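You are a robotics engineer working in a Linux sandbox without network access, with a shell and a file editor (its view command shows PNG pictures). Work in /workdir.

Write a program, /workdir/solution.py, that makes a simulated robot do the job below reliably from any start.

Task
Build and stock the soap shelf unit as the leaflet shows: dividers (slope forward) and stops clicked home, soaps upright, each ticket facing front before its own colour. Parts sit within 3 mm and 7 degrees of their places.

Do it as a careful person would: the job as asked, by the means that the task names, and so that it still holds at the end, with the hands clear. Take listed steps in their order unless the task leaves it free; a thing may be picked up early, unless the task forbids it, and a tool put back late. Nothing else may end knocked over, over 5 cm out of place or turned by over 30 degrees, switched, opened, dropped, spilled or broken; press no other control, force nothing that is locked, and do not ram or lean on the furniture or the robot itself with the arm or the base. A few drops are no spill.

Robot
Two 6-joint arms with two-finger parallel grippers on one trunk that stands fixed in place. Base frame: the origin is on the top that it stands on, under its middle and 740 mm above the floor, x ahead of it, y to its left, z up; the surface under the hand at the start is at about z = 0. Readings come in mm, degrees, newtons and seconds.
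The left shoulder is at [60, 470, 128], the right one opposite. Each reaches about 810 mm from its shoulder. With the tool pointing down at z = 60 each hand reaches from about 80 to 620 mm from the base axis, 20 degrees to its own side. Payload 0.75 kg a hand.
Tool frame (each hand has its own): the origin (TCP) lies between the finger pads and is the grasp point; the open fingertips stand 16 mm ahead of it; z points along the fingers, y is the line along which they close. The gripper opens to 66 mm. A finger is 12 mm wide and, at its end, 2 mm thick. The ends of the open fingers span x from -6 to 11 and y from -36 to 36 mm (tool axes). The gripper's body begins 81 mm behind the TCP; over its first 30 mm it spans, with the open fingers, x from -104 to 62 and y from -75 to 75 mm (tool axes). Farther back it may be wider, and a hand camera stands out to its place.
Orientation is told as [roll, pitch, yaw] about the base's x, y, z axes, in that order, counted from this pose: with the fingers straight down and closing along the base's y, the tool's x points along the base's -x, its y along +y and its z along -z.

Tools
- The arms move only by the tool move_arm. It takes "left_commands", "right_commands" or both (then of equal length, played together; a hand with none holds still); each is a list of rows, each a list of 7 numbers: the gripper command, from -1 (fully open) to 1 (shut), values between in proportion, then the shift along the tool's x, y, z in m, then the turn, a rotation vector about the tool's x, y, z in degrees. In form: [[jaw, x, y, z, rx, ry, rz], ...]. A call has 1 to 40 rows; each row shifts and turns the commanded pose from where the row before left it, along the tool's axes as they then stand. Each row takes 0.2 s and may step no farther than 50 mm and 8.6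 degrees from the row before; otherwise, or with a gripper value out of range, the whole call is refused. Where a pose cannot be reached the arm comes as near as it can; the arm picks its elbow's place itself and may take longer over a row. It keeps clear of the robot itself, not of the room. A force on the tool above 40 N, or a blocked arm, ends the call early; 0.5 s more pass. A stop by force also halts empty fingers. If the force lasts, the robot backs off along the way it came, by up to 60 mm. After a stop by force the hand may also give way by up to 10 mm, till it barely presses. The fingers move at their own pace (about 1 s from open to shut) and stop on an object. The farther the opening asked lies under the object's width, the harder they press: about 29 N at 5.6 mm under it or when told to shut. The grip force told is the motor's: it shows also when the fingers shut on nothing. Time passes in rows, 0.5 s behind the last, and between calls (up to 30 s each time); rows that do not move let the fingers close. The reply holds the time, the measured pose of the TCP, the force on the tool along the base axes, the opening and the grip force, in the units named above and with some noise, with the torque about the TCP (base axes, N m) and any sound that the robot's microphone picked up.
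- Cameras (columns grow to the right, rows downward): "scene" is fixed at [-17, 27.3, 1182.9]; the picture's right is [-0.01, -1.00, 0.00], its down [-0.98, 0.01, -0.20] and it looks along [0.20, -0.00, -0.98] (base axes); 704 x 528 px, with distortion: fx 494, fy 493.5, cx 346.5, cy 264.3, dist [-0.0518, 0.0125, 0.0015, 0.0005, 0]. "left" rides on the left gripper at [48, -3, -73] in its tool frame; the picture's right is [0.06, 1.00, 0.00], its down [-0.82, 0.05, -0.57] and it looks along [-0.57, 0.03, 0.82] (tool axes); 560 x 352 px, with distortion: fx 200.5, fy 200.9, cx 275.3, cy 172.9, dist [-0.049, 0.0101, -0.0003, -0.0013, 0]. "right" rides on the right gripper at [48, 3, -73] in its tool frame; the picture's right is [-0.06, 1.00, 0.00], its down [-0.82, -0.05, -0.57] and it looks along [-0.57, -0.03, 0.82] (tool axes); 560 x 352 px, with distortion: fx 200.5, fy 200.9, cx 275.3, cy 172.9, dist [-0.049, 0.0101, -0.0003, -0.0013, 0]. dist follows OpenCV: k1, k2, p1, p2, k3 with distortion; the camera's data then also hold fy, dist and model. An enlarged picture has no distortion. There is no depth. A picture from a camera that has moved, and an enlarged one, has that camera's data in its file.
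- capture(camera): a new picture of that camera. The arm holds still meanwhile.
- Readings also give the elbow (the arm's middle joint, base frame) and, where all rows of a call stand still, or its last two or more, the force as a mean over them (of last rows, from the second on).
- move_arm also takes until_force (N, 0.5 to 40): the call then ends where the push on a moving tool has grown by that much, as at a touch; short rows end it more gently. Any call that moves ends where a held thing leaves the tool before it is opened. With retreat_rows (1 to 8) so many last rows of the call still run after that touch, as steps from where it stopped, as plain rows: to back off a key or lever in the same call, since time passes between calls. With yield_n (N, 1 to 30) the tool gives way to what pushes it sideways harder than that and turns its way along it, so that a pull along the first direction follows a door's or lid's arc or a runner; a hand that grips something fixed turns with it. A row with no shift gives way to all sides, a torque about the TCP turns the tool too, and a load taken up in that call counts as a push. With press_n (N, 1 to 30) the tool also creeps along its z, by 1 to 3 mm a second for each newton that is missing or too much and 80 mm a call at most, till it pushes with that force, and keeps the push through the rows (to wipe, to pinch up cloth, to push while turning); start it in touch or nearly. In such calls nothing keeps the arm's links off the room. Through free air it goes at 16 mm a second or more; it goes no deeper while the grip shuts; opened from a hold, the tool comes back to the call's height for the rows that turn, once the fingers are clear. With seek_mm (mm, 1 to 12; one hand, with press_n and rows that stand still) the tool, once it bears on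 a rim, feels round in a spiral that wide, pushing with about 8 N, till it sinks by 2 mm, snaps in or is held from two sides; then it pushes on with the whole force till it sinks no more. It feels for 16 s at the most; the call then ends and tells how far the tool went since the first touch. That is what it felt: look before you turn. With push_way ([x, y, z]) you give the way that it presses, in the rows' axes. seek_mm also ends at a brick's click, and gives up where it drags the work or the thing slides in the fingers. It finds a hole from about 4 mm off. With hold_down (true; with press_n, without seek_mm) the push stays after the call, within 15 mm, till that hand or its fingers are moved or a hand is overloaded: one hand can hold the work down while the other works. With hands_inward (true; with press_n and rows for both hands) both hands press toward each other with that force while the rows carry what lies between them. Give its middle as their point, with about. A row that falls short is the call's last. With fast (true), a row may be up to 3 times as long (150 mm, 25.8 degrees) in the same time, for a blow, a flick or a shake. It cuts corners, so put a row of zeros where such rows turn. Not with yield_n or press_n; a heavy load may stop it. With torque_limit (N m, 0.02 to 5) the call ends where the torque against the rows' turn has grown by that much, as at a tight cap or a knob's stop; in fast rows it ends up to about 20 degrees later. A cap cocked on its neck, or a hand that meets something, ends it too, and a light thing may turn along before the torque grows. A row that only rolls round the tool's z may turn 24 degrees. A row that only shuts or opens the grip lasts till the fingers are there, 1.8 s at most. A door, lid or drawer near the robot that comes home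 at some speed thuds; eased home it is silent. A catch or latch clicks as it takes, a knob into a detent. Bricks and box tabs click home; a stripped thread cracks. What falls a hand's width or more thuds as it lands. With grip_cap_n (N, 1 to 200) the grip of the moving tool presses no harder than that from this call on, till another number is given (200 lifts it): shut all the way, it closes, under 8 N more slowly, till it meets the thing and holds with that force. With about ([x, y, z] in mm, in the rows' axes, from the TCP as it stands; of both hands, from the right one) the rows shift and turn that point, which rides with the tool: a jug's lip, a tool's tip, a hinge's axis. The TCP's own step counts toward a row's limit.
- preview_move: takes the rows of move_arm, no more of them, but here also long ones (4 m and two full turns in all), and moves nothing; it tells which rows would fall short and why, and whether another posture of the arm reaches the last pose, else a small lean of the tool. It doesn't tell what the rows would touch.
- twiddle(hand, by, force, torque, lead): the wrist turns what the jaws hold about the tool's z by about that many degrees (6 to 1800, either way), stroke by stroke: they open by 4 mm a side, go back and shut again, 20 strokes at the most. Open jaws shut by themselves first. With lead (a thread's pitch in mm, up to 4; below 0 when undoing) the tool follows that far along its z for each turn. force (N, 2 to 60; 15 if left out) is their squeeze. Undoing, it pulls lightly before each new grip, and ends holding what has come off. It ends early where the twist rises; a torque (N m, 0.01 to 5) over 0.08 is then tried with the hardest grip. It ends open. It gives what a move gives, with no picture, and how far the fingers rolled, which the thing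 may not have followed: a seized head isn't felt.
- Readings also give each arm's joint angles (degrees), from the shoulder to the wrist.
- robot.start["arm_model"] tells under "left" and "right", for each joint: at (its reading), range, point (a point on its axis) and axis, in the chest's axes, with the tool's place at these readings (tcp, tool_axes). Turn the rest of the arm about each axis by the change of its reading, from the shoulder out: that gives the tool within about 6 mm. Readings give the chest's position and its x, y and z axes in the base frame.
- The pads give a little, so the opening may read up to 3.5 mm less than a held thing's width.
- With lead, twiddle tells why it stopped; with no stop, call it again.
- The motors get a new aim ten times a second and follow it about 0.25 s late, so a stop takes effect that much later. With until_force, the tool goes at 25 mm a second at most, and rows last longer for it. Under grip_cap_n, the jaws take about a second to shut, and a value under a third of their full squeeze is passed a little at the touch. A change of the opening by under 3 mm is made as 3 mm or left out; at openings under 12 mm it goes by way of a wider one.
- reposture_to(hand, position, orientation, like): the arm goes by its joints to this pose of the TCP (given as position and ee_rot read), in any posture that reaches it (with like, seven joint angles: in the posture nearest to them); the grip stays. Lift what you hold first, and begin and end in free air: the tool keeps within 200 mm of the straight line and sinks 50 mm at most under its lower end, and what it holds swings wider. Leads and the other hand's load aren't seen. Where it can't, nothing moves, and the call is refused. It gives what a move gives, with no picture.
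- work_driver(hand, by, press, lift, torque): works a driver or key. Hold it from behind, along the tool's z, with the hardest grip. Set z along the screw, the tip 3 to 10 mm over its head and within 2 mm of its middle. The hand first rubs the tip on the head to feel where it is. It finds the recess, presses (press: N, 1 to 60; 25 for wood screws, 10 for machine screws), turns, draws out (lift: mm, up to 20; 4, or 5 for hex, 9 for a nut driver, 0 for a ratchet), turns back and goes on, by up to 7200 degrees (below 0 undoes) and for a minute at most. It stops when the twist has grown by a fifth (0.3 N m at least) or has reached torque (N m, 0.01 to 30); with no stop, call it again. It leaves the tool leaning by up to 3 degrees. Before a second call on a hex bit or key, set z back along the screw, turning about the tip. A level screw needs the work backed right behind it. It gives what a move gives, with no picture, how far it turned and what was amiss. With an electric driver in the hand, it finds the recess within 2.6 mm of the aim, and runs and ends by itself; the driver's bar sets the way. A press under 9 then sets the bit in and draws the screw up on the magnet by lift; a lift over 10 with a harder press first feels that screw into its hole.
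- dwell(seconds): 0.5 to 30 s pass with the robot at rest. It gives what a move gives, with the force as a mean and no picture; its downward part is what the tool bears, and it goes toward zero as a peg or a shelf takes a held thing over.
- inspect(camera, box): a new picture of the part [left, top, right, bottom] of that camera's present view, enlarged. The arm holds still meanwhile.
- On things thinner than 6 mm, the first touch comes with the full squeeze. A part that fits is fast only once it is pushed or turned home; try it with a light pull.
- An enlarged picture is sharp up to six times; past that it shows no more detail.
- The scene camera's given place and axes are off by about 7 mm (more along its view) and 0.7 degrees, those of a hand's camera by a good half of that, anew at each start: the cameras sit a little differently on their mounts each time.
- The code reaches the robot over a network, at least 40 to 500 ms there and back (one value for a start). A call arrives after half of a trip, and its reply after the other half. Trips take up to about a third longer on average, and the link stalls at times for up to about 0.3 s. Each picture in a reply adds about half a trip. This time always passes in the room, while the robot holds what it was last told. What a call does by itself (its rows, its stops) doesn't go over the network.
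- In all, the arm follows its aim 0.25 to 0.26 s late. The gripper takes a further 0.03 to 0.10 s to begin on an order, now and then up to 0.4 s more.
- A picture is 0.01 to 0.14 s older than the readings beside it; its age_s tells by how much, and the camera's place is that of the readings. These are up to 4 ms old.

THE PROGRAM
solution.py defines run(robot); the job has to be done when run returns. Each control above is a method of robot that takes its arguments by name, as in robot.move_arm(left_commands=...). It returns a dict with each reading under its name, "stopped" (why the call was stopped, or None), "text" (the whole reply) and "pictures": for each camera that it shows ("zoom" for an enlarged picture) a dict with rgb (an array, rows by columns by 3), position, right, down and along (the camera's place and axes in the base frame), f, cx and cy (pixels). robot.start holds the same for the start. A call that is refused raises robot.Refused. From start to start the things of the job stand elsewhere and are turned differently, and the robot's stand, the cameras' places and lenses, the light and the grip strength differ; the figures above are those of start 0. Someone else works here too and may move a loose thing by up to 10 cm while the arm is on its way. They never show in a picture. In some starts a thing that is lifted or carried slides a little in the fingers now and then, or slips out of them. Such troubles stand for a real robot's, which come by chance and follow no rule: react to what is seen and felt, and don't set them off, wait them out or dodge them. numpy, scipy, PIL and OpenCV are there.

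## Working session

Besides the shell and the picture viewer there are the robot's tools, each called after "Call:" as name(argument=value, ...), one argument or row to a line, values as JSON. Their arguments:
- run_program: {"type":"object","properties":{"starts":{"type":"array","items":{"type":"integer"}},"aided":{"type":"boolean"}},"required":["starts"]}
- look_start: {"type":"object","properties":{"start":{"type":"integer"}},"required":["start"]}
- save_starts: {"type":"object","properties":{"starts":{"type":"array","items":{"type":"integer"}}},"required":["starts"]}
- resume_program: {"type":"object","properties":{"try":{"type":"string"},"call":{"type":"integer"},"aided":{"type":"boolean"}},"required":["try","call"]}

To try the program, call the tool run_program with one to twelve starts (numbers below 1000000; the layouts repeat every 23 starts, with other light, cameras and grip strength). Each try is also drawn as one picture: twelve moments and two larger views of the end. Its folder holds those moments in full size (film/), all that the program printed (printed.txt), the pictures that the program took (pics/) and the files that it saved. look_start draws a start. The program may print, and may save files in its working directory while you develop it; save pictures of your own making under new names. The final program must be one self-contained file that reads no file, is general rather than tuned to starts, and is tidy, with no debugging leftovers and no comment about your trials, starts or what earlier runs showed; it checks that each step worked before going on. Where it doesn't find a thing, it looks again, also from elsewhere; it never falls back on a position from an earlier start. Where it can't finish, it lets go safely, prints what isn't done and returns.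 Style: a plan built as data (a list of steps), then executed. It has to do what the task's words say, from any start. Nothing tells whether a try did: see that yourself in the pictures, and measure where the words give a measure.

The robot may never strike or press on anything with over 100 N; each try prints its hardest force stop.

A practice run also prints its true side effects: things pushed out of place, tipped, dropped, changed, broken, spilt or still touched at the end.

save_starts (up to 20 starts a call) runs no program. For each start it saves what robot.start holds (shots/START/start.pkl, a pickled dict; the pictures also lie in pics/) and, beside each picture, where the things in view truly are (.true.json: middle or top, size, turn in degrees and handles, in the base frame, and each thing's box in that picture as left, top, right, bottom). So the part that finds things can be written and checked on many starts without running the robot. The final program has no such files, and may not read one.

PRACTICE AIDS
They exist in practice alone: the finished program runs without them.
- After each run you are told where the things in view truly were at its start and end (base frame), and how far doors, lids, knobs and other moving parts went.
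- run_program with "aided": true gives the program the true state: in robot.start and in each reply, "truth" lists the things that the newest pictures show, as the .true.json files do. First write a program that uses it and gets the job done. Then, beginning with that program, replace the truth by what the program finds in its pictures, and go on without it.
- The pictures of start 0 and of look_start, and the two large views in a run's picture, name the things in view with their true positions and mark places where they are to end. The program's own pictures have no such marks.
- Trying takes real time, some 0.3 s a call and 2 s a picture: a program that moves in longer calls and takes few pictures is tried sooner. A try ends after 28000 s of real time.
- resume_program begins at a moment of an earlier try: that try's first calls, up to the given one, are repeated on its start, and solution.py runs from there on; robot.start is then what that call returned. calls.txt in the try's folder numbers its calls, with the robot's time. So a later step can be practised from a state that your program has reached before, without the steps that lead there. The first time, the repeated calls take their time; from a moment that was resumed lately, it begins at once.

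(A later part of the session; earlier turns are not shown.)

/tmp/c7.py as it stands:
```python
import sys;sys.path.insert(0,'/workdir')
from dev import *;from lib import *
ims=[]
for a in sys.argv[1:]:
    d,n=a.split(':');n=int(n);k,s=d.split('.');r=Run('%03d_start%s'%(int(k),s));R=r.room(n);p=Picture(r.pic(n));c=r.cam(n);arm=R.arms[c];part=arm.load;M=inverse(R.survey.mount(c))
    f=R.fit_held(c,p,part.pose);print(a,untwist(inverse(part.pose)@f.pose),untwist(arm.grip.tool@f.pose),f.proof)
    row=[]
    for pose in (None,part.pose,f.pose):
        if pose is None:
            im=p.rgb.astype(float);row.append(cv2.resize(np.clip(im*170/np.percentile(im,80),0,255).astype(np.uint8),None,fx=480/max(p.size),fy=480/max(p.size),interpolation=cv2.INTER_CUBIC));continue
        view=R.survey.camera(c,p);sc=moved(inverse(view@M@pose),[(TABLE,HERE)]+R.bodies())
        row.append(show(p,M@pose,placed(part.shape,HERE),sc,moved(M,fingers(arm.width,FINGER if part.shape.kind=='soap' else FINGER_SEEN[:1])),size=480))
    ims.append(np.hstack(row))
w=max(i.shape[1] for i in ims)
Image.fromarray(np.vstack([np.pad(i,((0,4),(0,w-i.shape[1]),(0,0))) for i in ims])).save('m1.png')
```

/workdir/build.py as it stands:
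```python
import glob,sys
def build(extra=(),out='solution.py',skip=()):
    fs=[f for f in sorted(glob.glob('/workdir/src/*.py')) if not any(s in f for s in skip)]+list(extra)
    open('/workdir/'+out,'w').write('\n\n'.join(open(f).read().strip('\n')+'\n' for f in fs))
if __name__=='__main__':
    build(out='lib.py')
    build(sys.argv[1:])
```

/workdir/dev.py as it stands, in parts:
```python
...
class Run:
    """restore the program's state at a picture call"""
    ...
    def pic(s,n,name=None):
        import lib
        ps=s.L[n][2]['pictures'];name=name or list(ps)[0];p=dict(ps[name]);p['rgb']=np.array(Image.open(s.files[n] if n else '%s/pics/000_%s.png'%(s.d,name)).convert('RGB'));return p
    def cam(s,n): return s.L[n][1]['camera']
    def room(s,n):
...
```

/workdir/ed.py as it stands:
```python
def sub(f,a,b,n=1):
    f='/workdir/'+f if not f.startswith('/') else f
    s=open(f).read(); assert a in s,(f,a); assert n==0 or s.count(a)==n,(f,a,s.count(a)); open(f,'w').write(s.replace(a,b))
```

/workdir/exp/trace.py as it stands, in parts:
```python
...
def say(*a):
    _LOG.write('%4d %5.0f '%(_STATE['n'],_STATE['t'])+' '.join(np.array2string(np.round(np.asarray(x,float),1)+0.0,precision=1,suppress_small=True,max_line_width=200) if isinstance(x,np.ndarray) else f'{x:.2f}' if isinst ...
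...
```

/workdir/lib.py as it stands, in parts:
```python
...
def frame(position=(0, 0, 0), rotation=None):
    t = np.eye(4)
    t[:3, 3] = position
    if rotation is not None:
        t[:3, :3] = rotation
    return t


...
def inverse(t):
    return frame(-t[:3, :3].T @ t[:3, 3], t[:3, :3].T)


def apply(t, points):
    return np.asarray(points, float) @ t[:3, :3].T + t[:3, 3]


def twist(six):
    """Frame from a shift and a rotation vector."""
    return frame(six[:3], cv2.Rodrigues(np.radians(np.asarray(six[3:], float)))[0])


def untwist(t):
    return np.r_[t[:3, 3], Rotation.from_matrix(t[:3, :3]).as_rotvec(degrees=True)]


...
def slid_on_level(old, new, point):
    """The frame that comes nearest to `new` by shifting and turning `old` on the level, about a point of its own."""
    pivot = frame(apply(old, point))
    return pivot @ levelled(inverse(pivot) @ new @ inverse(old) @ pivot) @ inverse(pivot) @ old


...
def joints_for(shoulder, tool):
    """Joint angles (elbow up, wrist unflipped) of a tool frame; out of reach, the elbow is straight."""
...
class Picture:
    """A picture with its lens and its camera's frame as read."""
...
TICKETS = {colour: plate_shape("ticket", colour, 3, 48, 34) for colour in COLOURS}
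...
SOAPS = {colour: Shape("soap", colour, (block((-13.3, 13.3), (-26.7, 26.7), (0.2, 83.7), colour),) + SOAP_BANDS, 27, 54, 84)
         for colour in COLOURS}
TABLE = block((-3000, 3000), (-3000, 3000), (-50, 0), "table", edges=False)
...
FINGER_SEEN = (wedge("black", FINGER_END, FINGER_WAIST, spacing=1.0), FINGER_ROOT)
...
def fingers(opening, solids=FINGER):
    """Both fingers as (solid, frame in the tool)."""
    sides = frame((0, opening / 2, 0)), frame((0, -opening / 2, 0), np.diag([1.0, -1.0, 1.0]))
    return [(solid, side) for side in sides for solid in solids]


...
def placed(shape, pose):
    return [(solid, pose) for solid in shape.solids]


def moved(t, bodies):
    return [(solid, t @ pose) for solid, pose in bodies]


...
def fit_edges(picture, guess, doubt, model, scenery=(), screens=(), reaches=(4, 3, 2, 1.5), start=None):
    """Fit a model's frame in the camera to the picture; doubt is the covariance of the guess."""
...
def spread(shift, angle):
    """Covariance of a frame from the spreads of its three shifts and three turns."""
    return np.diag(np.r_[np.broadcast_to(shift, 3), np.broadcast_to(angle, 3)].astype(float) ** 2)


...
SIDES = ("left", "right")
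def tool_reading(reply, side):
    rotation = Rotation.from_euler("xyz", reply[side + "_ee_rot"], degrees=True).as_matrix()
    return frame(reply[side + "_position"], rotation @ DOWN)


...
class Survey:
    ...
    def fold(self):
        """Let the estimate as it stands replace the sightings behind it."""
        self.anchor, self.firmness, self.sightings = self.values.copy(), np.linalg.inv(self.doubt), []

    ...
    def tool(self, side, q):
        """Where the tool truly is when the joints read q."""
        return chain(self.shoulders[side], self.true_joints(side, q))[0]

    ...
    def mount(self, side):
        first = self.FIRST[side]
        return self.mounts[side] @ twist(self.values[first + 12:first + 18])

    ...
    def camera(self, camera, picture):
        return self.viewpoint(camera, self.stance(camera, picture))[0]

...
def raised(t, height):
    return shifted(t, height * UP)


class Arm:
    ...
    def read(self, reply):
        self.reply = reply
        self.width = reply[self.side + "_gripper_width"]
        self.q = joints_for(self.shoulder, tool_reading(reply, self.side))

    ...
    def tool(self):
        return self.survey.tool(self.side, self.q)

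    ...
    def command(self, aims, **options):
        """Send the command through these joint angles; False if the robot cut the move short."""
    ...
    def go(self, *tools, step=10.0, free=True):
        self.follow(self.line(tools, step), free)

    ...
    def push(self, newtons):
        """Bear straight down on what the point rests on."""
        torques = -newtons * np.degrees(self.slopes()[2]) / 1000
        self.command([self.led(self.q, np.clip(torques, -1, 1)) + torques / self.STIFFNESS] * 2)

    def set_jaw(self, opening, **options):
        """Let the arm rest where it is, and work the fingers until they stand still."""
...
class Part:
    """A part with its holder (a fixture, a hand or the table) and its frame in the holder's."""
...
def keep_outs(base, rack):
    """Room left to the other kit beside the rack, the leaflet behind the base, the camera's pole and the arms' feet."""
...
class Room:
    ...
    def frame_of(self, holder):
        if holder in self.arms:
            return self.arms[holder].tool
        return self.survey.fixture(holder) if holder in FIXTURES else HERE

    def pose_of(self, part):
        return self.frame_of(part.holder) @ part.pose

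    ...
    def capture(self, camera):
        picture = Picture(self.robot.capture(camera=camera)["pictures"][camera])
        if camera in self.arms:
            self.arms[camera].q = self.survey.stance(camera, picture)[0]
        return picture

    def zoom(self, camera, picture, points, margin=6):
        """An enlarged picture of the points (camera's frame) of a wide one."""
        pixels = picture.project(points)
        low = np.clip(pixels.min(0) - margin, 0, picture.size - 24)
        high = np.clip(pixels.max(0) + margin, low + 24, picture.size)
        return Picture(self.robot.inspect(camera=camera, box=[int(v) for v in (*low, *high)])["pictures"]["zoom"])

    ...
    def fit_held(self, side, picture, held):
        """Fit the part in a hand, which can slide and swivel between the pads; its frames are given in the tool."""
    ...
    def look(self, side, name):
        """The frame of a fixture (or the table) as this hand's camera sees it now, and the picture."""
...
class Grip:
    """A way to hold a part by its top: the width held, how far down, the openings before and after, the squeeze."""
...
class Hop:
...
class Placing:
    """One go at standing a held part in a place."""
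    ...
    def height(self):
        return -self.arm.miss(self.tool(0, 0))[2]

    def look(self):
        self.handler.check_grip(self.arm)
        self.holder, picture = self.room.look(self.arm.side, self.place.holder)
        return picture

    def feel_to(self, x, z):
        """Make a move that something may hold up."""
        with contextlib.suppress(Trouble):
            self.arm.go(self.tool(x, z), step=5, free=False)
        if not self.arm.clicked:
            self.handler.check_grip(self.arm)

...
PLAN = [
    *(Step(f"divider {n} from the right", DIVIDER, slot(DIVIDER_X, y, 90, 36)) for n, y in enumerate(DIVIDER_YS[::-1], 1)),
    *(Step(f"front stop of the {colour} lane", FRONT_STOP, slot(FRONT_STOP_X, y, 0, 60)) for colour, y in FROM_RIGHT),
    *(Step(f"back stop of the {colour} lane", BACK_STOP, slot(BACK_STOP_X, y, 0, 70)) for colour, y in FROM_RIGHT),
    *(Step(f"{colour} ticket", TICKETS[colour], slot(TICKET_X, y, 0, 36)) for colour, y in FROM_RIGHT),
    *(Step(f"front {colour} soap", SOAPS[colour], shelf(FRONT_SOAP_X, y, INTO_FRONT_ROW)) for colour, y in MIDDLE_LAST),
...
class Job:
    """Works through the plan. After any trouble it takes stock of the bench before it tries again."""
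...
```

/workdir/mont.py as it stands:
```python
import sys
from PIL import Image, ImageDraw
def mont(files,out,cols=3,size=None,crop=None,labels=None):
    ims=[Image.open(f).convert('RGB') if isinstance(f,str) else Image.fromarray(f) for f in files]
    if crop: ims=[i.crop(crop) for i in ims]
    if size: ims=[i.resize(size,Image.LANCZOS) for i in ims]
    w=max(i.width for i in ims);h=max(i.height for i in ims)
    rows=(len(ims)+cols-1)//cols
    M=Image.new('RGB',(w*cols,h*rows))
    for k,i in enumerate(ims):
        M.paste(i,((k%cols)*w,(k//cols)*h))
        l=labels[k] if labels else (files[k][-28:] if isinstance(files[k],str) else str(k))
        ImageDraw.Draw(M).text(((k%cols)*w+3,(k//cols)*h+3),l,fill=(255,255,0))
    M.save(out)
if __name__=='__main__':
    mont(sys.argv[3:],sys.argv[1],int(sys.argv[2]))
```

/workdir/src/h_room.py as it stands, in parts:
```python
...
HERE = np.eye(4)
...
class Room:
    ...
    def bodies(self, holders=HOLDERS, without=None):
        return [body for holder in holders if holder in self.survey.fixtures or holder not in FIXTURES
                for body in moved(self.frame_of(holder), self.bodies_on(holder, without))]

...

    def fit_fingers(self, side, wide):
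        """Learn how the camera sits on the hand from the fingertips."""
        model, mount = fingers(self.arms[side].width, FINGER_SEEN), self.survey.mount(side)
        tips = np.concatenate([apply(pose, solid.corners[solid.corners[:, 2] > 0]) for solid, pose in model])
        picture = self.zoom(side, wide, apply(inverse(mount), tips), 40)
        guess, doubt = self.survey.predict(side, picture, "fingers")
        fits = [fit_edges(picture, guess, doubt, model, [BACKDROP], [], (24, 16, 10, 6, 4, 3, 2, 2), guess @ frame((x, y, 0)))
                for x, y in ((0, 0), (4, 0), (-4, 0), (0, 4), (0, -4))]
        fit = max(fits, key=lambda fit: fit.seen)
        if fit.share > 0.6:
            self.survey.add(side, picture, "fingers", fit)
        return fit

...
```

```bash
cd /workdir && cp -r src /tmp/src_ctx6
cat > mkresume.py <<'E'
"""python3 mkresume.py 016_start8 303 exp/body.py : dev build that restores the logged state and calls body(job)"""
import sys,pickle,base64,zlib,numpy as np
sys.path.insert(0,'/workdir')
from build import build
import glob
d,n,body=sys.argv[1],int(sys.argv[2]),sys.argv[3]
L=pickle.load(open(glob.glob('/workdir/runs/%s'%d)[0]+'/log.pkl','rb'))
st=dict(L[0][2]);st.pop('truth',None)
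st['pictures']={k:dict(p,rgb=np.zeros((4,4,3),np.uint8)) for k,p in st['pictures'].items()}
blob=base64.b64encode(zlib.compress(pickle.dumps((st,L[n][3])))).decode()
open('/tmp/resume_part.py','w').write('''
import base64 as _b64, zlib as _zl
_ST,_S=_pk.loads(_zl.decompress(_b64.b64decode(%r)))
def _restored(robot):
    robot.start=_ST;_STATE['log'][0]=('start',{},dict(_ST,pictures={n:{a:b for a,b in p.items() if a!='rgb'} for n,p in _ST['pictures'].items()}),None)
    job=Job(robot);R=job.room;S=_S
    R.survey.values=S['values'].copy();R.survey.doubt=S['doubt'].astype(float);R.survey.fixtures=S['fixtures'];R.survey.fold()
    sh=lambda k:TICKETS[k[1:]] if k[0]=='T' else SOAPS[k[1:]] if k[0]=='S' else globals()[k]
    R.parts=[Part(sh(k),h,p.copy(),home) for k,h,p,home in S['parts']]
    for h,a in R.arms.items():
        for k,v in S['arms'][h].items(): setattr(a,k,v)
        a.grip=a.grip and Grip(**a.grip);a.load=next((p for p in R.parts if p.holder==h),None);a.aim_known=True
    R.surroundings=keep_outs(R.frame_of('base'),R.frame_of('rack'))
    return job
'''%blob+open(body).read()+'''
def _run(robot): body(_restored(robot))
''')
build(out='lib.py');build(['exp/trace.py','/tmp/resume_part.py'])
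E
cat > exp/sq1.py <<'E'
def body(job):
    R,H=job.room,job.handler;arm=next(a for a in R.arms.values() if a.load);part=arm.load
    place=PLAN[7].place;P=Placing(H,Hop(part,arm.side,arm.grip,place,0,0),True)
    start,gate=place.way[:2]
    def shot():
        wide=P.look();pic=R.zoom(arm.side,wide,apply(inverse(R.survey.mount(arm.side))@part.pose,part.shape.solids[0].corners),30);R.fit_held(arm.side,pic,part.pose)
    shot()
    for cap in (2,5):
        P.offset=(-7,0);arm.go(P.tool(*start),P.tool(0,22));P.feel_to(0,7);arm.push(5);say('touch',float(P.height()))
        t=arm.tool
        arm.command([arm.aim]*3,grip_cap_n=cap);say('cap',cap,arm.width,arm.reply[arm.side+'_gripper_force'],float(P.height()),untwist(inverse(t)@arm.tool))
        arm.go(raised(t,-3),free=False);say('lower',arm.width,float(P.height()),np.array(arm.reply[arm.side+'_ft_force']))
        arm.set_jaw(0,grip_cap_n=200);say('regrip',float(P.height()))
        level=slid_on_level(P.holder@place.pose@frame((0,0,9)),R.pose_of(part),(0,0,0));new=inverse(arm.tool)@level;say('squared',untwist(inverse(part.pose)@new));part.pose=new
        P.feel_to(0,22);P.offset=(0,0);arm.go(P.tool(*start));shot()
E
python3 mkresume.py 016_start8 830 exp/sq1.py; sed -n 828,833p runs/016_start8/calls.txt | cut -c1-150
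```

```text
828 1033.7 s move_arm
829 1033.7 s capture
830 1034.1 s inspect
831 1036.6 s move_arm
832 1036.7 s capture
833 1037.0 s inspect
```

Call:
resume_program(
  try="016_start8",
  call=830,
  aided=true,
)

```text
start 8: the program ran to its end; ended at 1061 s after 26 calls; force stops 5, the hardest at 40 N; side effects: soaps back2 is still touched; picture: runs/017_start8/film.png
truly, at the start (base frame, mm): green price ticket middle [158.0, 225.0, 23.0], turned -89.0 degrees; green soap carton middle [410.0, -113.0, 42.0], turned -118.0 degrees; green soap carton middle [270.0, -276.0, 42.0], turned -51.0 degrees; pink price ticket middle [159.0, 161.0, 23.0], turned -89.0 degrees; pink soap carton middle [406.0, 59.0, 42.0], turned -94.0 degrees; pink soap carton middle [390.0, -212.0, 42.0], turned 155.0 degrees; orange price ticket middle [156.0, 289.0, 23.0], turned -89.0 degrees; orange soap carton middle [114.0, 36.0, 42.0], turned -45.0 degrees; orange soap carton middle [492.0, -262.0, 42.0], turned -159.0 degrees; divider middle [288.0, 228.0, 35.0], turned -179.0 degrees; divider middle [323.0, 229.0, 35.0], turned -179.0 degrees; divider middle [359.0, 230.0, 35.0], turned -179.0 degrees; divider middle [395.0, 231.0, 35.0], turned -179.0 degrees; front stop middle [196.0, 290.0, 23.0], turned -89.0 degrees; back stop middle [244.0, 291.0, 36.0], turned -89.0 degrees; front stop middle [198.0, 226.0, 23.0], turned -89.0 degrees
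truly, at the end (base frame, mm): green price ticket middle [156.0, 229.0, 23.0], turned -89.0 degrees; green soap carton middle [410.0, -113.0, 42.0], turned -118.0 degrees; green soap carton middle [270.0, -276.0, 42.0], turned -51.0 degrees; pink price ticket middle [158.0, 165.0, 23.0], turned -89.0 degrees; pink soap carton middle [406.0, 59.0, 42.0], turned -94.0 degrees; pink soap carton middle [390.0, -212.0, 42.0], turned 155.0 degrees; orange price ticket middle [155.0, 292.0, 23.0], turned -89.0 degrees; orange soap carton middle [114.0, 36.0, 42.0], turned -45.0 degrees; orange soap carton middle [492.0, -262.0, 42.0], turned -159.0 degrees; divider middle [292.0, -146.0, 38.0], turned -90.0 degrees; divider middle [292.0, -82.0, 38.0], turned -90.0 degrees; divider middle [292.0, -18.0, 38.0], turned -90.0 degrees; divider middle [292.0, 46.0, 38.0], turned -90.0 degrees; front stop middle [255.0, 14.0, 26.0], turned -90.0 degrees; back stop middle [242.0, 294.0, 36.0], turned -89.0 degrees; front stop middle [255.0, -50.0, 26.0], turned -90.0 degrees
```

```bash
cd /workdir && cut -c1-170 runs/017_start8/log.txt; python3 /tmp/c7.py 17.8:2 17.8:14 17.8:26
```

```text
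   1  1034   fit right base [ 0.4 -0.2  0.2 -0.1 -0.2  0. ] 610 0.59
   2  1034   hold 3.6 back stop [-0.1  0.5  0.2  0.4  0.1 -1. ] 60 0.26 
   3  1037   go [ 0.6 -0.7 -0.9  0.1 -0.1 -0.1]
   4  1038   go [ 0.9 -0.1 -1.3  0.1  0.  -0.1]
   5  1040   push 5 [ 0.  -0.1  0.   0.   0.  -0.1] [-0.2 -1.4  8.9]
   5  1040 touch 8.29
   6  1041 cap 2 4.40 3.10 8.09 [ 0.1  0.2  0.2 -0.1  0.   0.1]
   7  1042   go [-0.8 -2.3 -2.1 -0.5  0.4 -0.2]
   7  1042 lower 4.70 7.38 [ 3.6  5.9 10.1]
  10  1044   jaw 0 3.90 24.40 [ 0.3  0.3 -0.2  0.   0.1 -0.2]
  10  1044 regrip 7.58
  10  1044 squared [ 0.   0.   1.4 -0.3  0.4  0. ]
  11  1046   go [ 0.2 -1.5 -0.9 -0.1  0.1 -0.2]
  12  1048   go [ 0.3 -0.1 -0.1 -0.1  0.1  0. ]
  13  1048   fit right base [ 0.2 -0.2 -0.1 -0.1 -0.2  0. ] 599 0.58
  14  1048   hold 3.9 back stop [-0.2  1.4  4.9  0.4  0.1 -0.9] 76 0.57 
  15  1050   go [ 1.7 -0.9 -0.2  0.  -0.2 -0.1]
  16  1052   go [-0.3 -1.1 -1.8 -0.3  0.  -0.1]
  17  1053   push 5 [-0.1 -0.1  0.1  0.   0.   0. ] [-2.  -1.4 11.6]
  17  1053 touch 8.69
  18  1054 cap 5 4.40 6.00 8.69 [-0.1  0.   0.   0.   0.   0. ]
  19  1055   go [-0.7 -1.5 -2.5 -0.4  0.1  0. ]
  19  1055 lower 4.50 8.17 [1.1 2.7 9.4]
  22  1058   jaw 0 4.00 23.50 [-0.4 -0.7 -0.3  0.3 -0.1  0. ]
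  22  1058 regrip 8.48
  22  1058 squared [ 0.   0.   0.5 -0.8  0.4  0. ]
  23  1059   go [-2.2 -3.3 -0.4 -0.4  0.2  0.3]
  24  1061   go [-0.3 -0.5  2.1  0.1 -0.1 -0.2]
  25  1061   fit right base [ 0.2 -0.1  0.  -0.1 -0.2  0. ] 641 0.59
  26  1061   hold 4.0 back stop [-0.1  0.7  1.   0.5  0.1 -0.5] 74 0.32 
  26  1061 END real 30 cpu 2Traceback (most recent call last):
  File "/tmp/c7.py", line 5, in <module>
    d,n=a.split(':');n=int(n);k,s=d.split('.');r=Run('%03d_start%s'%(int(k),s));R=r.room(n);p=Picture(r.pic(n));c=r.cam(n);arm=R.arms[c];part=arm.load;M=inverse(R.survey.mount(c))
                                                 ~~~^^^^^^^^^^^^^^^^^^^^^^^^^^^
  File "/workdir/dev.py", line 51, in __init__
    s.d=sorted(glob.glob('/workdir/runs/%s*'%d))[0];s.L=pickle.load(open(s.d+'/log.pkl','rb'));fs=sorted((f for f in glob.glob(s.d+'/pics/*.png') if '/000_' not in f),key=lambda f:int(f.split('/')[-1].split('_')[0]));s.files=dict(zip(s.pics(),fs));assert len(fs)==len(s.pics()),(len(fs),len(s.pics()))
                                                                                                                                                                                                                                                               ^^^^^^^^^^^^^^^^^^^^^^
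AssertionError: (7, 6)
```

```bash
cd /workdir && ls runs/017_start8/pics | head -20; sed -i "s/key=lambda f:int(f.split('\/')\[-1\].split('_')\[0\]));s.files/key=lambda f:int(f.split('\/')[-1].split('_')[0]));fs=fs[-len(s.pics()):];s.files/" dev.py; python3 - <<'E'
s=open('/workdir/dev.py').read()
s=s.replace("p['rgb']=np.array(Image.open(s.files[n] if n else '%s/pics/000_%s.png'%(s.d,name)).convert('RGB'));return p","f=s.files[n] if n else '%s/pics/000_%s.png'%(s.d,name);p['rgb']=np.array(Image.open(f).convert('RGB')) if n or glob.glob(f) else np.zeros((4,4,3),np.uint8);return p")
open('/workdir/dev.py','w').write(s)
E
python3 /tmp/c7.py 17.8:2 17.8:14 17.8:26
```

```text
885_zoom.json
885_zoom.png
886_right.json
886_right.png
887_zoom.json
887_zoom.png
898_right.json
898_right.png
899_zoom.json
899_zoom.png
911_right.json
911_right.png
912_zoom.json
912_zoom.png
17.8:2 [-0.07  0.52  0.2   0.4   0.08 -1.05] [-0.07  0.92  1.    0.6   0.08 -1.05] 0.25997710265182566
17.8:14 [-0.16  1.44  4.9   0.43  0.06 -0.86] [-0.11  1.84  7.13  0.34  0.44 -0.86] 0.5741776104209247
17.8:26 [-0.09  0.69  0.97  0.51  0.06 -0.52] [-0.06  1.12  3.73 -0.39  0.84 -0.52] 0.3195272655608493
```

View /workdir/m1.png

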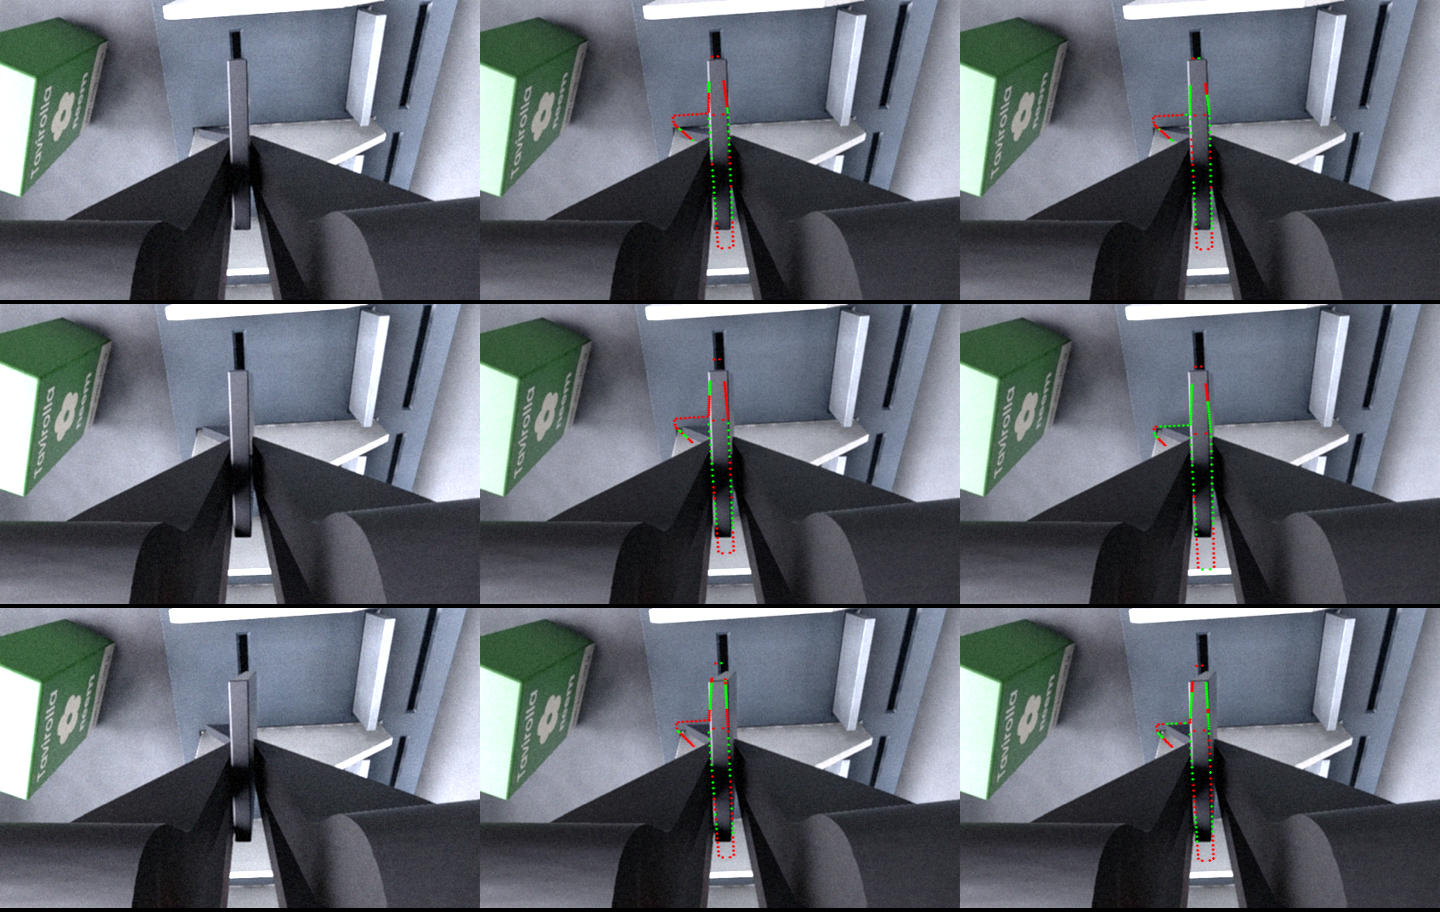

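```bash
cd /workdir && cat > exp/sq1.py <<'E'
def body(job):
    R,H=job.room,job.handler;arm=next(a for a in R.arms.values() if a.load);part=arm.load
    place=PLAN[7].place;P=Placing(H,Hop(part,arm.side,arm.grip,place,0,0),True)
    start,gate=place.way[:2]
    def shot():
        wide=P.look();pic=R.zoom(arm.side,wide,apply(inverse(R.survey.mount(arm.side))@part.pose,part.shape.solids[0].corners),30);R.fit_held(arm.side,pic,part.pose)
    shot()
    for cap in (9,13):
        P.offset=(-8,0);arm.go(P.tool(*start),P.tool(0,22));P.feel_to(0,7);arm.push(5);say('touch',float(P.height()))
        arm.set_jaw(cap);R.capture(arm.side)
        arm.set_jaw(0,grip_cap_n=200);say('regrip',float(P.height()))
        level=slid_on_level(P.holder@place.pose@frame((0,0,9)),R.pose_of(part),(0,0,0));new=inverse(arm.tool)@level;say('squared',untwist(inverse(part.pose)@new));part.pose=new
        P.feel_to(0,22);P.offset=(0,0);arm.go(P.tool(*start));shot()
E
python3 mkresume.py 016_start8 830 exp/sq1.py
```

```text
(no output)
```

Call:
resume_program(
  try="016_start8",
  call=830,
  aided=true,
)

```text
start 8: the program ran to its end; ended at 1061 s after 28 calls; force stops 0; side effects: soaps back2 is still touched; picture: runs/018_start8/film.png
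truly, at the start (base frame, mm): green price ticket middle [158.0, 225.0, 23.0], turned -89.0 degrees; green soap carton middle [410.0, -113.0, 42.0], turned -118.0 degrees; green soap carton middle [270.0, -276.0, 42.0], turned -51.0 degrees; pink price ticket middle [159.0, 161.0, 23.0], turned -89.0 degrees; pink soap carton middle [406.0, 59.0, 42.0], turned -94.0 degrees; pink soap carton middle [390.0, -212.0, 42.0], turned 155.0 degrees; orange price ticket middle [156.0, 289.0, 23.0], turned -89.0 degrees; orange soap carton middle [114.0, 36.0, 42.0], turned -45.0 degrees; orange soap carton middle [492.0, -262.0, 42.0], turned -159.0 degrees; divider middle [288.0, 228.0, 35.0], turned -179.0 degrees; divider middle [323.0, 229.0, 35.0], turned -179.0 degrees; divider middle [359.0, 230.0, 35.0], turned -179.0 degrees; divider middle [395.0, 231.0, 35.0], turned -179.0 degrees; front stop middle [196.0, 290.0, 23.0], turned -89.0 degrees; back stop middle [244.0, 291.0, 36.0], turned -89.0 degrees; front stop middle [198.0, 226.0, 23.0], turned -89.0 degrees
truly, at the end (base frame, mm): green price ticket middle [156.0, 229.0, 23.0], turned -89.0 degrees; green soap carton middle [410.0, -113.0, 42.0], turned -118.0 degrees; green soap carton middle [270.0, -276.0, 42.0], turned -51.0 degrees; pink price ticket middle [158.0, 165.0, 23.0], turned -89.0 degrees; pink soap carton middle [406.0, 59.0, 42.0], turned -94.0 degrees; pink soap carton middle [390.0, -212.0, 42.0], turned 155.0 degrees; orange price ticket middle [155.0, 292.0, 23.0], turned -89.0 degrees; orange soap carton middle [114.0, 36.0, 42.0], turned -45.0 degrees; orange soap carton middle [492.0, -262.0, 42.0], turned -159.0 degrees; divider middle [292.0, -146.0, 38.0], turned -90.0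 degrees; divider middle [292.0, -82.0, 38.0], turned -90.0 degrees; divider middle [292.0, -18.0, 38.0], turned -90.0 degrees; divider middle [292.0, 46.0, 38.0], turned -90.0 degrees; front stop middle [255.0, 14.0, 26.0], turned -90.0 degrees; back stop middle [242.0, 294.0, 36.0], turned -89.0 degrees; front stop middle [255.0, -50.0, 26.0], turned -90.0 degrees
```

```bash
cd /workdir && cut -c1-170 runs/018_start8/log.txt; python3 /tmp/c7.py 18.8:2 18.8:15 18.8:28
```

```text
   1  1034   fit right base [ 0.3 -0.3  0.  -0.1 -0.2  0. ] 627 0.60
   2  1034   hold 3.6 back stop [ 0.   0.6  0.3  0.5  0.  -1.1] 60 0.24 
   3  1037   go [ 0.6 -1.6 -1.5 -0.1 -0.1 -0.1]
   4  1038   go [ 0.5  1.  -1.6  0.2 -0.2  0.1]
   5  1039   push 5 [ 0.  -0.1  0.   0.   0.   0.1] [ 1.8  2.7 11.6]
   5  1039 touch 8.56
   7  1041   jaw 9 9.10 0.10 [ 0.4 -0.2 -0.2  0.   0.1 -0.1]
  11  1044   jaw 0 3.00 24.40 [ 0.6  0.1 -0.7  0.   0.1  0. ]
  11  1044 regrip 9.37
  11  1044 squared [ 0.   0.  -0.3  0.4 -0.1  0. ]
  12  1046   go [-1.  -0.5 -0.2  0.2 -0.2  0. ]
  13  1048   go [-0.6  0.1  0.2  0.2 -0.2  0. ]
  14  1048   fit right base [ 0.1 -0.2  0.3  0.  -0.1  0. ] 617 0.60
  15  1048   hold 3.0 back stop [0.  5.2 0.  4.  0.  0.6] 59 0.64 
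  16  1050   go [ 1.2 -0.2  0.1  0.1 -0.3  0.1]
  17  1052   go [-0.9  1.3 -1.4  0.3  0.   0. ]
  18  1053   push 5 [ 0.   0.   0.   0.  -0.1  0. ] [-2.6 -3.2 10.3]
  18  1053 touch 8.35
  20  1055   jaw 13 13.00 0.00 [ 0.8 -0.3 -0.1 -0.1  0.1  0. ]
  24  1058   jaw 0 3.00 24.40 [ 0.5  0.1 -0.5 -0.1  0.1  0. ]
  24  1058 regrip 8.66
  24  1058 squared [ 0.   0.   0.4  0.4 -0.1  0. ]
  25  1059   go [-0.8  0.5  0.1 -0.1  0.1  0. ]
  26  1061   go [-0.4  0.8  0.7 -0.1  0.1  0. ]
  27  1061   fit right base [ 0.   0.   0.2  0.  -0.1 -0.1] 616 0.60
  28  1061   hold 3.0 back stop [0.2 5.4 0.8 4.  0.  0.7] 57 0.70 
  28  1061 END real 32 cpu 2
18.8:2 [-0.02  0.6   0.32  0.46  0.03 -1.06] [-0.02  1.    1.11  0.66  0.03 -1.06] 0.24025817320450643
18.8:15 [ 0.04  5.21 -0.01  3.98 -0.01  0.64] [ 0.04  5.62  0.49  4.55 -0.1   0.64] 0.6360133052082253
18.8:28 [0.17 5.42 0.81 4.03 0.03 0.65] [ 0.16  5.81  1.7   5.03 -0.19  0.66] 0.7033441583714528
```

View /workdir/m1.png

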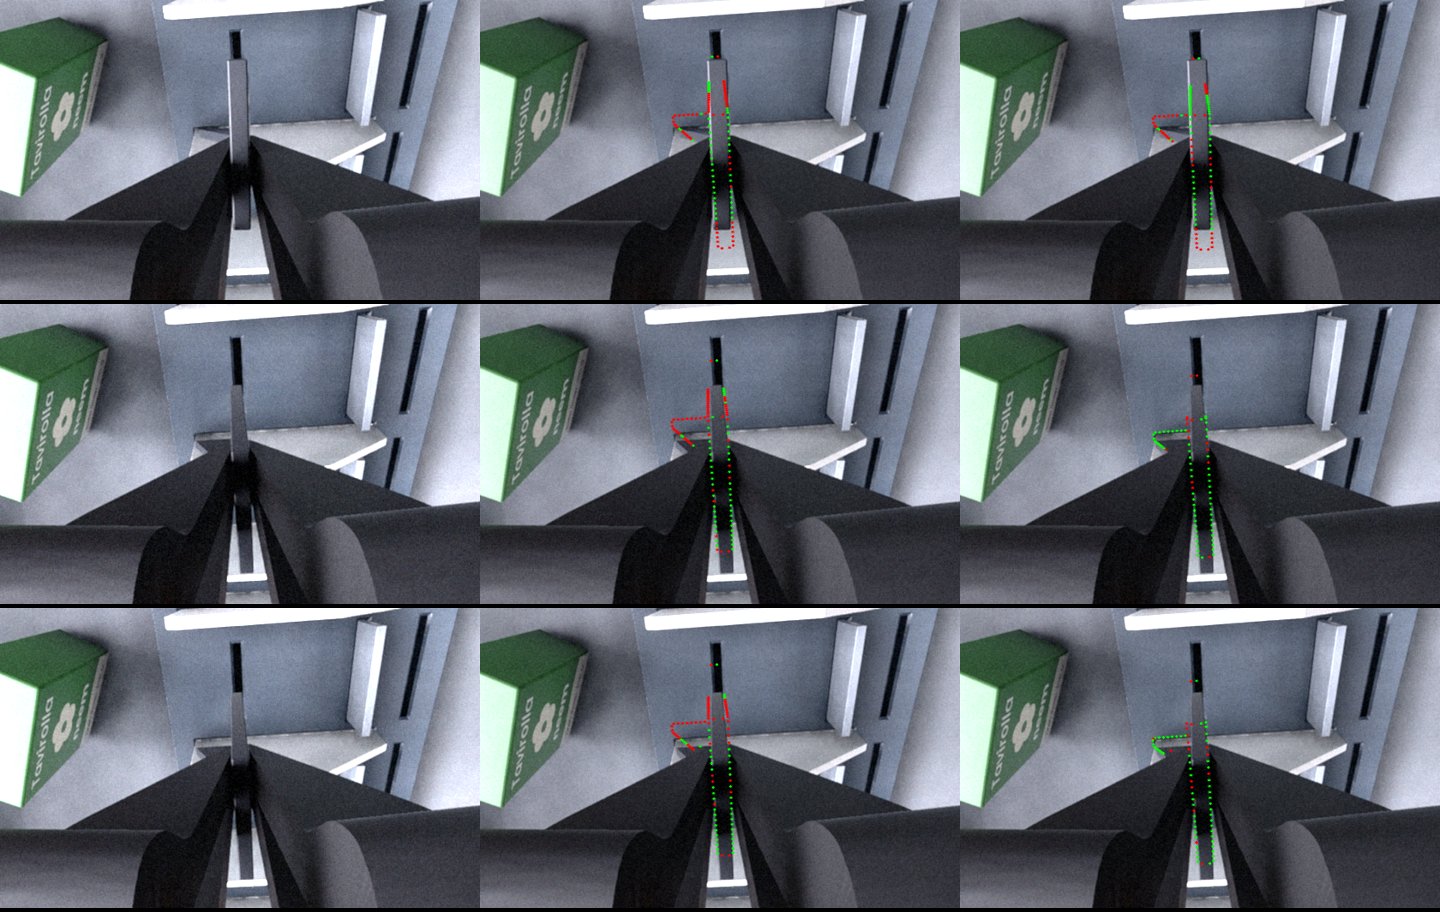

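```bash
cd /workdir && cat > /tmp/j1.py <<'E'
import sys;sys.path.insert(0,'/workdir')
from dev import *;from lib import *
import re
out=[]
for d in sorted(glob.glob('/workdir/runs/01[456]_*')):
    L=pickle.load(open(d+'/log.pkl','rb'));ls=open(d+'/log.txt').read().split('\n')
    for i,l in enumerate(ls):
        if 'HOP' in l: hop=l
        if ' jaw 0 ' in l and any('held' in x for x in ls[i:i+4]):
            n=int(l.split()[0]);side=hop.split()[3];k=n
            while 'grip_cap_n' in L[k][1]: k-=1
            j=k-1
            while L[j][0]!='move_arm': j-=1
            zs=[np.array(L[m][2][side+'_position'])-L[j][2][side+'_position'] for m in range(k,n+1)];ws=[L[m][2][side+'_gripper_width'] for m in range(k,n+1)]
            h=next((x for x in ls[i:i+12] if ' hold ' in x),None)
            if h is None: continue
            m=re.search(r'\[(.*?)\] (\d+) ([\d.]+)',h);v=np.array(m.group(1).split(),float)
            out.append((d[-12:],n,'soap' in h,hop.split()[-4],zs,ws,v,float(m.group(3))))
for o in out:
    if not o[2] and np.linalg.norm(o[4][-1])>2: print(o[0],o[1],o[3],*[f'{z.round(1)}w{w:.0f}' for z,w in zip(o[4],o[5])],'fit',o[6][1:4],o[7])
for s in (False,True):
  a=np.array([[np.linalg.norm(o[4][0]),np.linalg.norm(o[4][-1]-o[4][0]),o[4][-1][2]] for o in out if o[2]==s]);print(len(a),np.percentile(a,[5,50,90,99],axis=0))
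E
python3 /tmp/j1.py
```

```text
s/014_start0 77 4/22/16 [ 0.1 -0.4 -3.1]w16 [ 0.2 -1.  -3. ]w3 [ 0.3 -1.  -2.7]w3 fit [ 0.   0.4 -0.1] 0.54
s/014_start0 368 3/14/16 [-0.1  0.7  4.8]w16 [0.2 1.5 4.3]w2 [0.3 1.5 4.3]w2 fit [-0.9 -4.9 -1.2] 0.96
s/014_start0 485 3/14/10 [0.4 0.4 1.7]w16 [0.2 0.6 1.9]w2 [0.1 0.7 2.1]w2 fit [-0.3 -6.6 -0.3] 0.96
s/014_start6 325 4/14/24 [0.3 0.5 3.1]w16 [-0.4  1.2  3.3]w3 [-0.4  1.2  3.3]w3 fit [-1.5 -3.4 -0.5] 0.82
/015_start10 77 4/22/-0 [-0.3 -0.9 -3.1]w16 [-0.8 -0.9 -2.8]w3 [-1.  -0.9 -2.6]w3 fit [-1.5  3.2 -0.3] 0.97
/015_start11 94 4/22/5 [-0.1 -0.3 -1.2]w16 [ 0.2 -0.6 -2.3]w3 [ 0.2 -0.6 -2.2]w3 fit [-0.6  1.  -0.2] 0.96
/015_start11 149 4/22/5 [-0.4  1.2  2.1]w16 [ 0.1 -1.1  2.1]w3 [ 0.1 -1.2  2.1]w3 fit [ 0.1 -0.6  0.1] 0.91
/015_start12 314 4/14/24 [-0.1 -0.4 -0.2]w16 [-0.1  0.2  2. ]w3 [-0.1  0.2  2. ]w3 fit [-0.9 -2.4 -0.4] 0.84
/015_start16 212 4/14/10 [-0.3  0.   1.2]w16 [-0.7  0.4  2.3]w3 [-0.6  0.6  2.5]w3 fit [0.3 0.1 0.2] 0.55
/015_start16 296 4/14/16 [0.  0.2 2.6]w16 [-0.7  0.8  3.9]w3 [-0.8  0.9  4.1]w3 fit [-0.1 -3.   0.1] 0.9
/015_start17 297 4/14/24 [0.5 0.6 2.4]w16 [0.6 0.6 2.5]w3 [0.6 0.7 2.5]w3 fit [-1.  -3.  -0.6] 0.82
s/015_start3 44 4/22/-16 [-0.2  0.   2.3]w16 [-0.4  0.6  4.5]w3 [-0.5  0.6  4.5]w3 fit [-0.1 -3.6 -0.6] 0.9
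s/015_start3 121 4/22/-0 [-0.1 -0.7 -1.9]w16 [-0.4 -0.2 -2. ]w3 [-0.5  0.  -2.1]w3 fit [-0.9  1.8 -0.1] 0.96
s/015_start4 316 4/14/24 [-0.2  0.4  2.9]w16 [0.5 1.4 2.2]w3 [0.4 1.4 2.2]w3 fit [-2.2 -2.9 -2.3] 0.8
s/015_start5 65 4/22/-0 [-0.1 -0.5 -0.2]w16 [0.3 0.1 2.7]w3 [0.4 0.3 2.9]w3 fit [-0.4  0.  -0.1] 0.6
s/015_start8 312 4/14/24 [0.3 0.8 3.3]w16 [-0.6  1.3  3.8]w3 [-0.7  1.3  3.8]w3 fit [-1.  -3.2 -0.8] 0.77
s/016_start8 300 4/14/32 [0.1 0.5 2.5]w16 [-0.4  0.9  3. ]w3 [-0.4  0.9  3. ]w3 fit [ 4.5 -8.   0.6] 0.77
347 [[ 0.1   0.1  -1.1 ]
 [ 0.54  0.42 -0.1 ]
 [ 1.31  1.02  0.7 ]
 [ 3.2   2.33  3.57]]
122 [[ 0.1   0.1  -1.  ]
 [ 0.44  0.37 -0.1 ]
 [ 1.22  1.08  0.59]
 [ 1.86  1.42  2.33]]
```

```bash
cd /workdir && cat > /tmp/j2.py <<'E'
import sys;sys.path.insert(0,'/workdir')
from dev import *;from lib import *
D=[];D2=[]
for d in sorted(glob.glob('/workdir/runs/01[456]_*')):
    L=pickle.load(open(d+'/log.pkl','rb'));sh={s:np.array(L[0][2]['chest position'])+L[0][2]['arm_model'][s]['point'][1] for s in SIDES}
    for k in range(2,len(L)-2):
        if 'grip_cap_n' in L[k+1][1] and 'grip_cap_n' not in L[k][1]:
            side='left' if 'left_commands' in L[k][1] else 'right';ms=[j for j in range(k-1,max(k-12,0),-1) if L[j][0]=='move_arm'][:2]
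            q=lambda m:joints_for(sh[side],tool_reading(L[m][2],side))
            dq=q(k)-q(ms[0]);D.append(dq);D2.append(q(k+1)-q(k))
            dz=L[k][2][side+'_position'][2]-L[ms[0]][2][side+'_position'][2]
            S=next(L[j][3] for j in range(k,0,-1) if L[j][3])
            if abs(dz)>2: print(d[-11:],k,side[0],'q',q(k)[1:5].round(0),'prev',(q(ms[0])-q(ms[1]))[1:3],'rest',dq[[1,2,4]],'close',D2[-1][[1,2,4]],'leads',S['arms'][side]['leads'][1],S['arms'][side]['leads'][2])
for X in (D,D2): print(np.percentile(np.abs(X),[25,50,75,90,97,100],axis=0))
E
python3 /tmp/j2.py
```

```text
/014_start0 75 r q [53. 42.  5. 71.] prev [-0.16  0.04] rest [-0.06  0.7  -0.65] close [ 0.06 -0.17  0.31] leads [ 0.56  0.05 -0.12 -0.44] [ 0.38 -0.   -0.09 -0.2 ]
/014_start0 366 r q [57. 35.  1. 71.] prev [-0.04  5.12] rest [-0.06 -0.75  0.63] close [ 0.1  -0.05 -0.24] leads [ 0.45  0.08 -0.15  0.38] [ 0.46  0.   -0.1  -1.21]
/014_start6 323 r q [55. 35.  4. 66.] prev [-0.03  0.17] rest [ 0.07 -0.7   0.51] close [ 0.05 -0.12 -0.04] leads [ 0.41  0.07 -0.2   0.17] [ 0.3  -0.01 -0.08  0.02]
015_start10 75 r q [35. 71. -2. 75.] prev [1.63 3.29] rest [ 0.05  0.53 -0.49] close [ 0.03 -0.12  0.22] leads [ 0.53  0.05 -0.15 -0.13] [ 0.43  0.   -0.07  0.18]
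015_start11 147 r q [47. 47.  0. 85.] prev [ 0.58 -0.65] rest [ 0.08 -0.56  0.33] close [-0.04  0.06  0.48] leads [ 0.53  0.06 -0.15  0.08] [ 0.46  0.   -0.09 -0.51]
015_start16 294 r q [54. 36.  6. 77.] prev [ 0.01 -0.01] rest [-0.05 -0.39  0.35] close [-0.   -0.22  0.13] leads [ 0.54  0.07 -0.16 -0.39] [ 0.4  -0.   -0.08  0.46]
015_start16 698 r q [43. 50. -0. 82.] prev [0.16 3.6 ] rest [ 0.19 -0.99  0.9 ] close [-0.09  0.18 -0.39] leads [ 0.37  0.09 -0.2   0.08] [ 0.35 -0.   -0.08 -0.22]
015_start17 295 r q [52. 41.  3. 60.] prev [ 0.11 -0.14] rest [ 0.11 -0.64  0.43] close [-0.1   0.19 -0.19] leads [ 0.37  0.04 -0.16  0.68] [ 0.35 -0.01 -0.08 -0.41]
/015_start3 42 r q [55. 35. 12. 78.] prev [0.   0.27] rest [ 0.04 -0.52  0.53] close [ 0.01 -0.42  0.28] leads [ 0.6   0.05 -0.14 -0.12] [ 0.32 -0.01 -0.07 -0.03]
/015_start4 314 r q [51. 42. 12. 66.] prev [ 0.12 -0.53] rest [ 0.03 -0.62  0.56] close [ 0.13 -0.07 -0.34] leads [ 0.47  0.07 -0.17  0.07] [ 0.41 -0.   -0.09 -0.09]
/015_start8 310 r q [54. 36.  9. 67.] prev [-0.    0.27] rest [-0.07 -0.42  0.18] close [ 0.14 -0.37  0.25] leads [ 0.44  0.07 -0.16  0.35] [ 0.42 -0.   -0.09 -0.45]
016_start25 343 r q [52. 40.  7. 74.] prev [-0.02 -0.25] rest [ 0.08 -0.74  0.4 ] close [-0.13  0.69 -0.52] leads [ 0.43  0.07 -0.15  0.21] [ 0.38 -0.   -0.1  -0.71]
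/016_start8 298 r q [47. 53. 15. 51.] prev [ 0.12 -0.39] rest [-0.03 -0.39  0.35] close [-0.04  0.05 -0.11] leads [ 0.55  0.05 -0.15  0.12] [ 0.44  0.   -0.07 -0.35]
[[0.01 0.01 0.02 0.   0.03 0.02]
 [0.02 0.03 0.05 0.04 0.09 0.05]
 [0.05 0.06 0.1  0.1  0.17 0.1 ]
 [0.09 0.1  0.18 0.14 0.27 0.2 ]
 [0.17 0.15 0.39 0.21 0.41 0.31]
 [0.32 0.35 0.99 0.42 0.9  0.49]]
[[0.01 0.01 0.02 0.   0.02 0.02]
 [0.02 0.02 0.04 0.07 0.06 0.06]
 [0.05 0.04 0.07 0.13 0.13 0.13]
 [0.09 0.06 0.12 0.2  0.25 0.23]
 [0.16 0.1  0.23 0.29 0.37 0.34]
 [0.33 0.17 0.69 0.52 0.63 0.81]]
```

```bash
cd /workdir && cat > /tmp/mk.py <<'E'
import sys;sys.path.insert(0,'/workdir');sys.path.insert(0,'/tmp')
from h1 import rows
from dev import *;import lib
# pictures at the gate of placements that went in at the first try
S=[]
for r in rows:
    if not r['run'].split('_')[0][-2:] in('14','15','16') or not r['seats'] or r['seats'][0][0]!='True' or len(r['holds'])<2: continue
    S.append((r['run'],r['holds'][0][0],r['holds'][1][0],r['kind'],r['tilt']))
print(len(S));pickle.dump(S,open('/tmp/held.pkl','wb'))
E
python3 /tmp/mk.py; cat > /tmp/y1.py <<'E'
import sys,time;sys.path.insert(0,'/workdir')
from dev import *;import lib;from lib import *
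S=pickle.load(open('/tmp/held.pkl','rb'))[int(sys.argv[1])::int(sys.argv[2])];rs={};rng=np.random.default_rng(0);res=[]
for d,n0,n,kind,tilt in S:
    r=rs.get(d) or rs.setdefault(d,Run(d));R=r.room(n);c=r.cam(n);p=Picture(r.pic(n));arm=R.arms[c];part=arm.load
    true=part.pose.copy()
    for dy in (rng.uniform(-3,3),rng.uniform(4,9)*rng.choice([-1,1])):
        part.pose=true@twist([rng.normal()*.3,dy,rng.normal()*.4,rng.normal()*.3,rng.normal()*.3,rng.normal()*.5])
        pose,proof=R.fit_along(c,p)
        e=untwist(inverse(true)@pose);res.append((kind,tilt,abs(dy)>3.5,e[1],e[0],proof))
        if abs(e[1])>1.5: print(d,n,kind,tilt,'%.1f'%dy,e,'%.2f'%proof)
for k in('divider','front','back','ticket'):
    a=np.array([x[2:] for x in res if x[0]==k],float);print(k,len(a),'bad',[(np.abs(a[a[:,0]==b,1])>1.5).sum() for b in(0,1)],np.percentile(np.abs(a[:,1:3]),[50,90],axis=0).ravel(),np.percentile(a[:,3],[5,50]))
E
python3 - <<'E'
from ed import sub
sub('src/h_room.py','''    def fit_fingers(self, side, wide):''','''    def fit_along(self, side, picture):
        arm, mount = self.arms[side], self.survey.mount(side)
        part, view = arm.load, self.survey.camera(side, picture)
        pose = inverse(mount) @ part.pose
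        scenery = moved(inverse(view @ pose), [(TABLE, HERE)] + self.bodies())
        screens = moved(inverse(mount), fingers(arm.width, FINGER_SEEN[:1]))
        fit = fit_edges(picture, pose, spread((0.6, 4.5, 0.4), (0.3, 0.4, 0.6)), placed(part.shape, HERE), scenery, screens)
        return mount @ fit.pose, fit.proof

    def fit_fingers(self, side, wide):''')
E
python3 build.py; python3 /tmp/y1.py 0 2 | tail -40
```

```text
321
014_start0 51 divider 16 -5.3 [ 0.47 -6.25 -0.5  -0.19 -0.01 -1.81] 0.46
014_start0 114 divider 24 -7.6 [-0.09 -3.59  0.53 -0.2  -0.88 -0.11] 0.51
014_start0 229 front 0 2.6 [-0.12  3.6   0.57  0.4   0.31  0.17] 0.58
014_start0 229 front 0 5.8 [-0.21  3.61  0.53  0.59  0.51  0.34] 0.58
014_start6 277 front 5 -1.6 [ 0.33  3.72 -0.31 -0.34 -0.34  0.02] 0.38
014_start9 303 front -5 -7.6 [ -0.16 -18.47   0.73  -0.36  -0.19  -0.74] 0.35
015_start11 48 divider 0 2.7 [ 0.22  6.21 -0.13  0.36 -0.23  0.02] 0.83
015_start11 202 divider 0 2.0 [-0.26  1.58  0.89 -0.4   0.28 -0.09] 0.93
015_start12 263 front 5 -1.8 [ 0.25 -2.08 -0.03  0.43 -0.06 -0.08] 0.37
015_start12 263 front 5 -7.9 [ 0.02 -4.65  0.73  0.24  0.24 -0.05] 0.60
015_start13 177 divider 24 -8.7 [  0.06 -10.93   0.84   0.    -0.09   0.09] 0.43
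015_start15 234 front 0 -2.7 [ 0.08 -1.94  0.05 -0.17  0.08  0.19] 0.49
015_start15 234 front 0 -8.0 [-0.35  2.13  0.07 -0.06  0.9  -0.44] 0.48
015_start15 287 front 0 5.0 [-0.11 -1.61  0.26  0.22  0.1   0.07] 0.42
015_start17 198 front 0 -5.5 [-0.07 -2.03 -0.7   0.16  0.15  0.24] 0.61
015_start17 362 back 0 1.9 [-0.05  3.01 -0.51  0.07  0.11 -0.31] 0.56
015_start3 184 front 0 -2.9 [ 0.03  2.53 -0.43 -0.31  0.25  0.15] 0.54
015_start5 179 front 10 -4.2 [-0.21 -4.9   0.17  0.11  0.48 -0.19] 0.45
015_start8 155 divider 5 6.5 [ 0.06 11.29  0.47 -0.04 -0.05 -0.17] 0.72
016_start24 181 front 5 -0.6 [ 0.31 -1.51 -0.45 -0.63  0.12  0.81] 0.86
016_start25 231 front 10 5.7 [ 0.16  1.69 -1.29 -0.12 -0.22 -0.03] 0.53
divider 116 bad [np.int64(2), np.int64(4)] [0.16 0.08 0.93 0.22] [0.51 0.9 ]
front 78 bad [np.int64(6), np.int64(8)] [0.34 0.11 2.09 0.34] [0.44 0.76]
back 56 bad [np.int64(1), np.int64(0)] [0.14 0.08 0.4  0.27] [0.6 0.8]
ticket 72 bad [np.int64(0), np.int64(0)] [0.11 0.07 0.28 0.28] [0.83 0.96]
```

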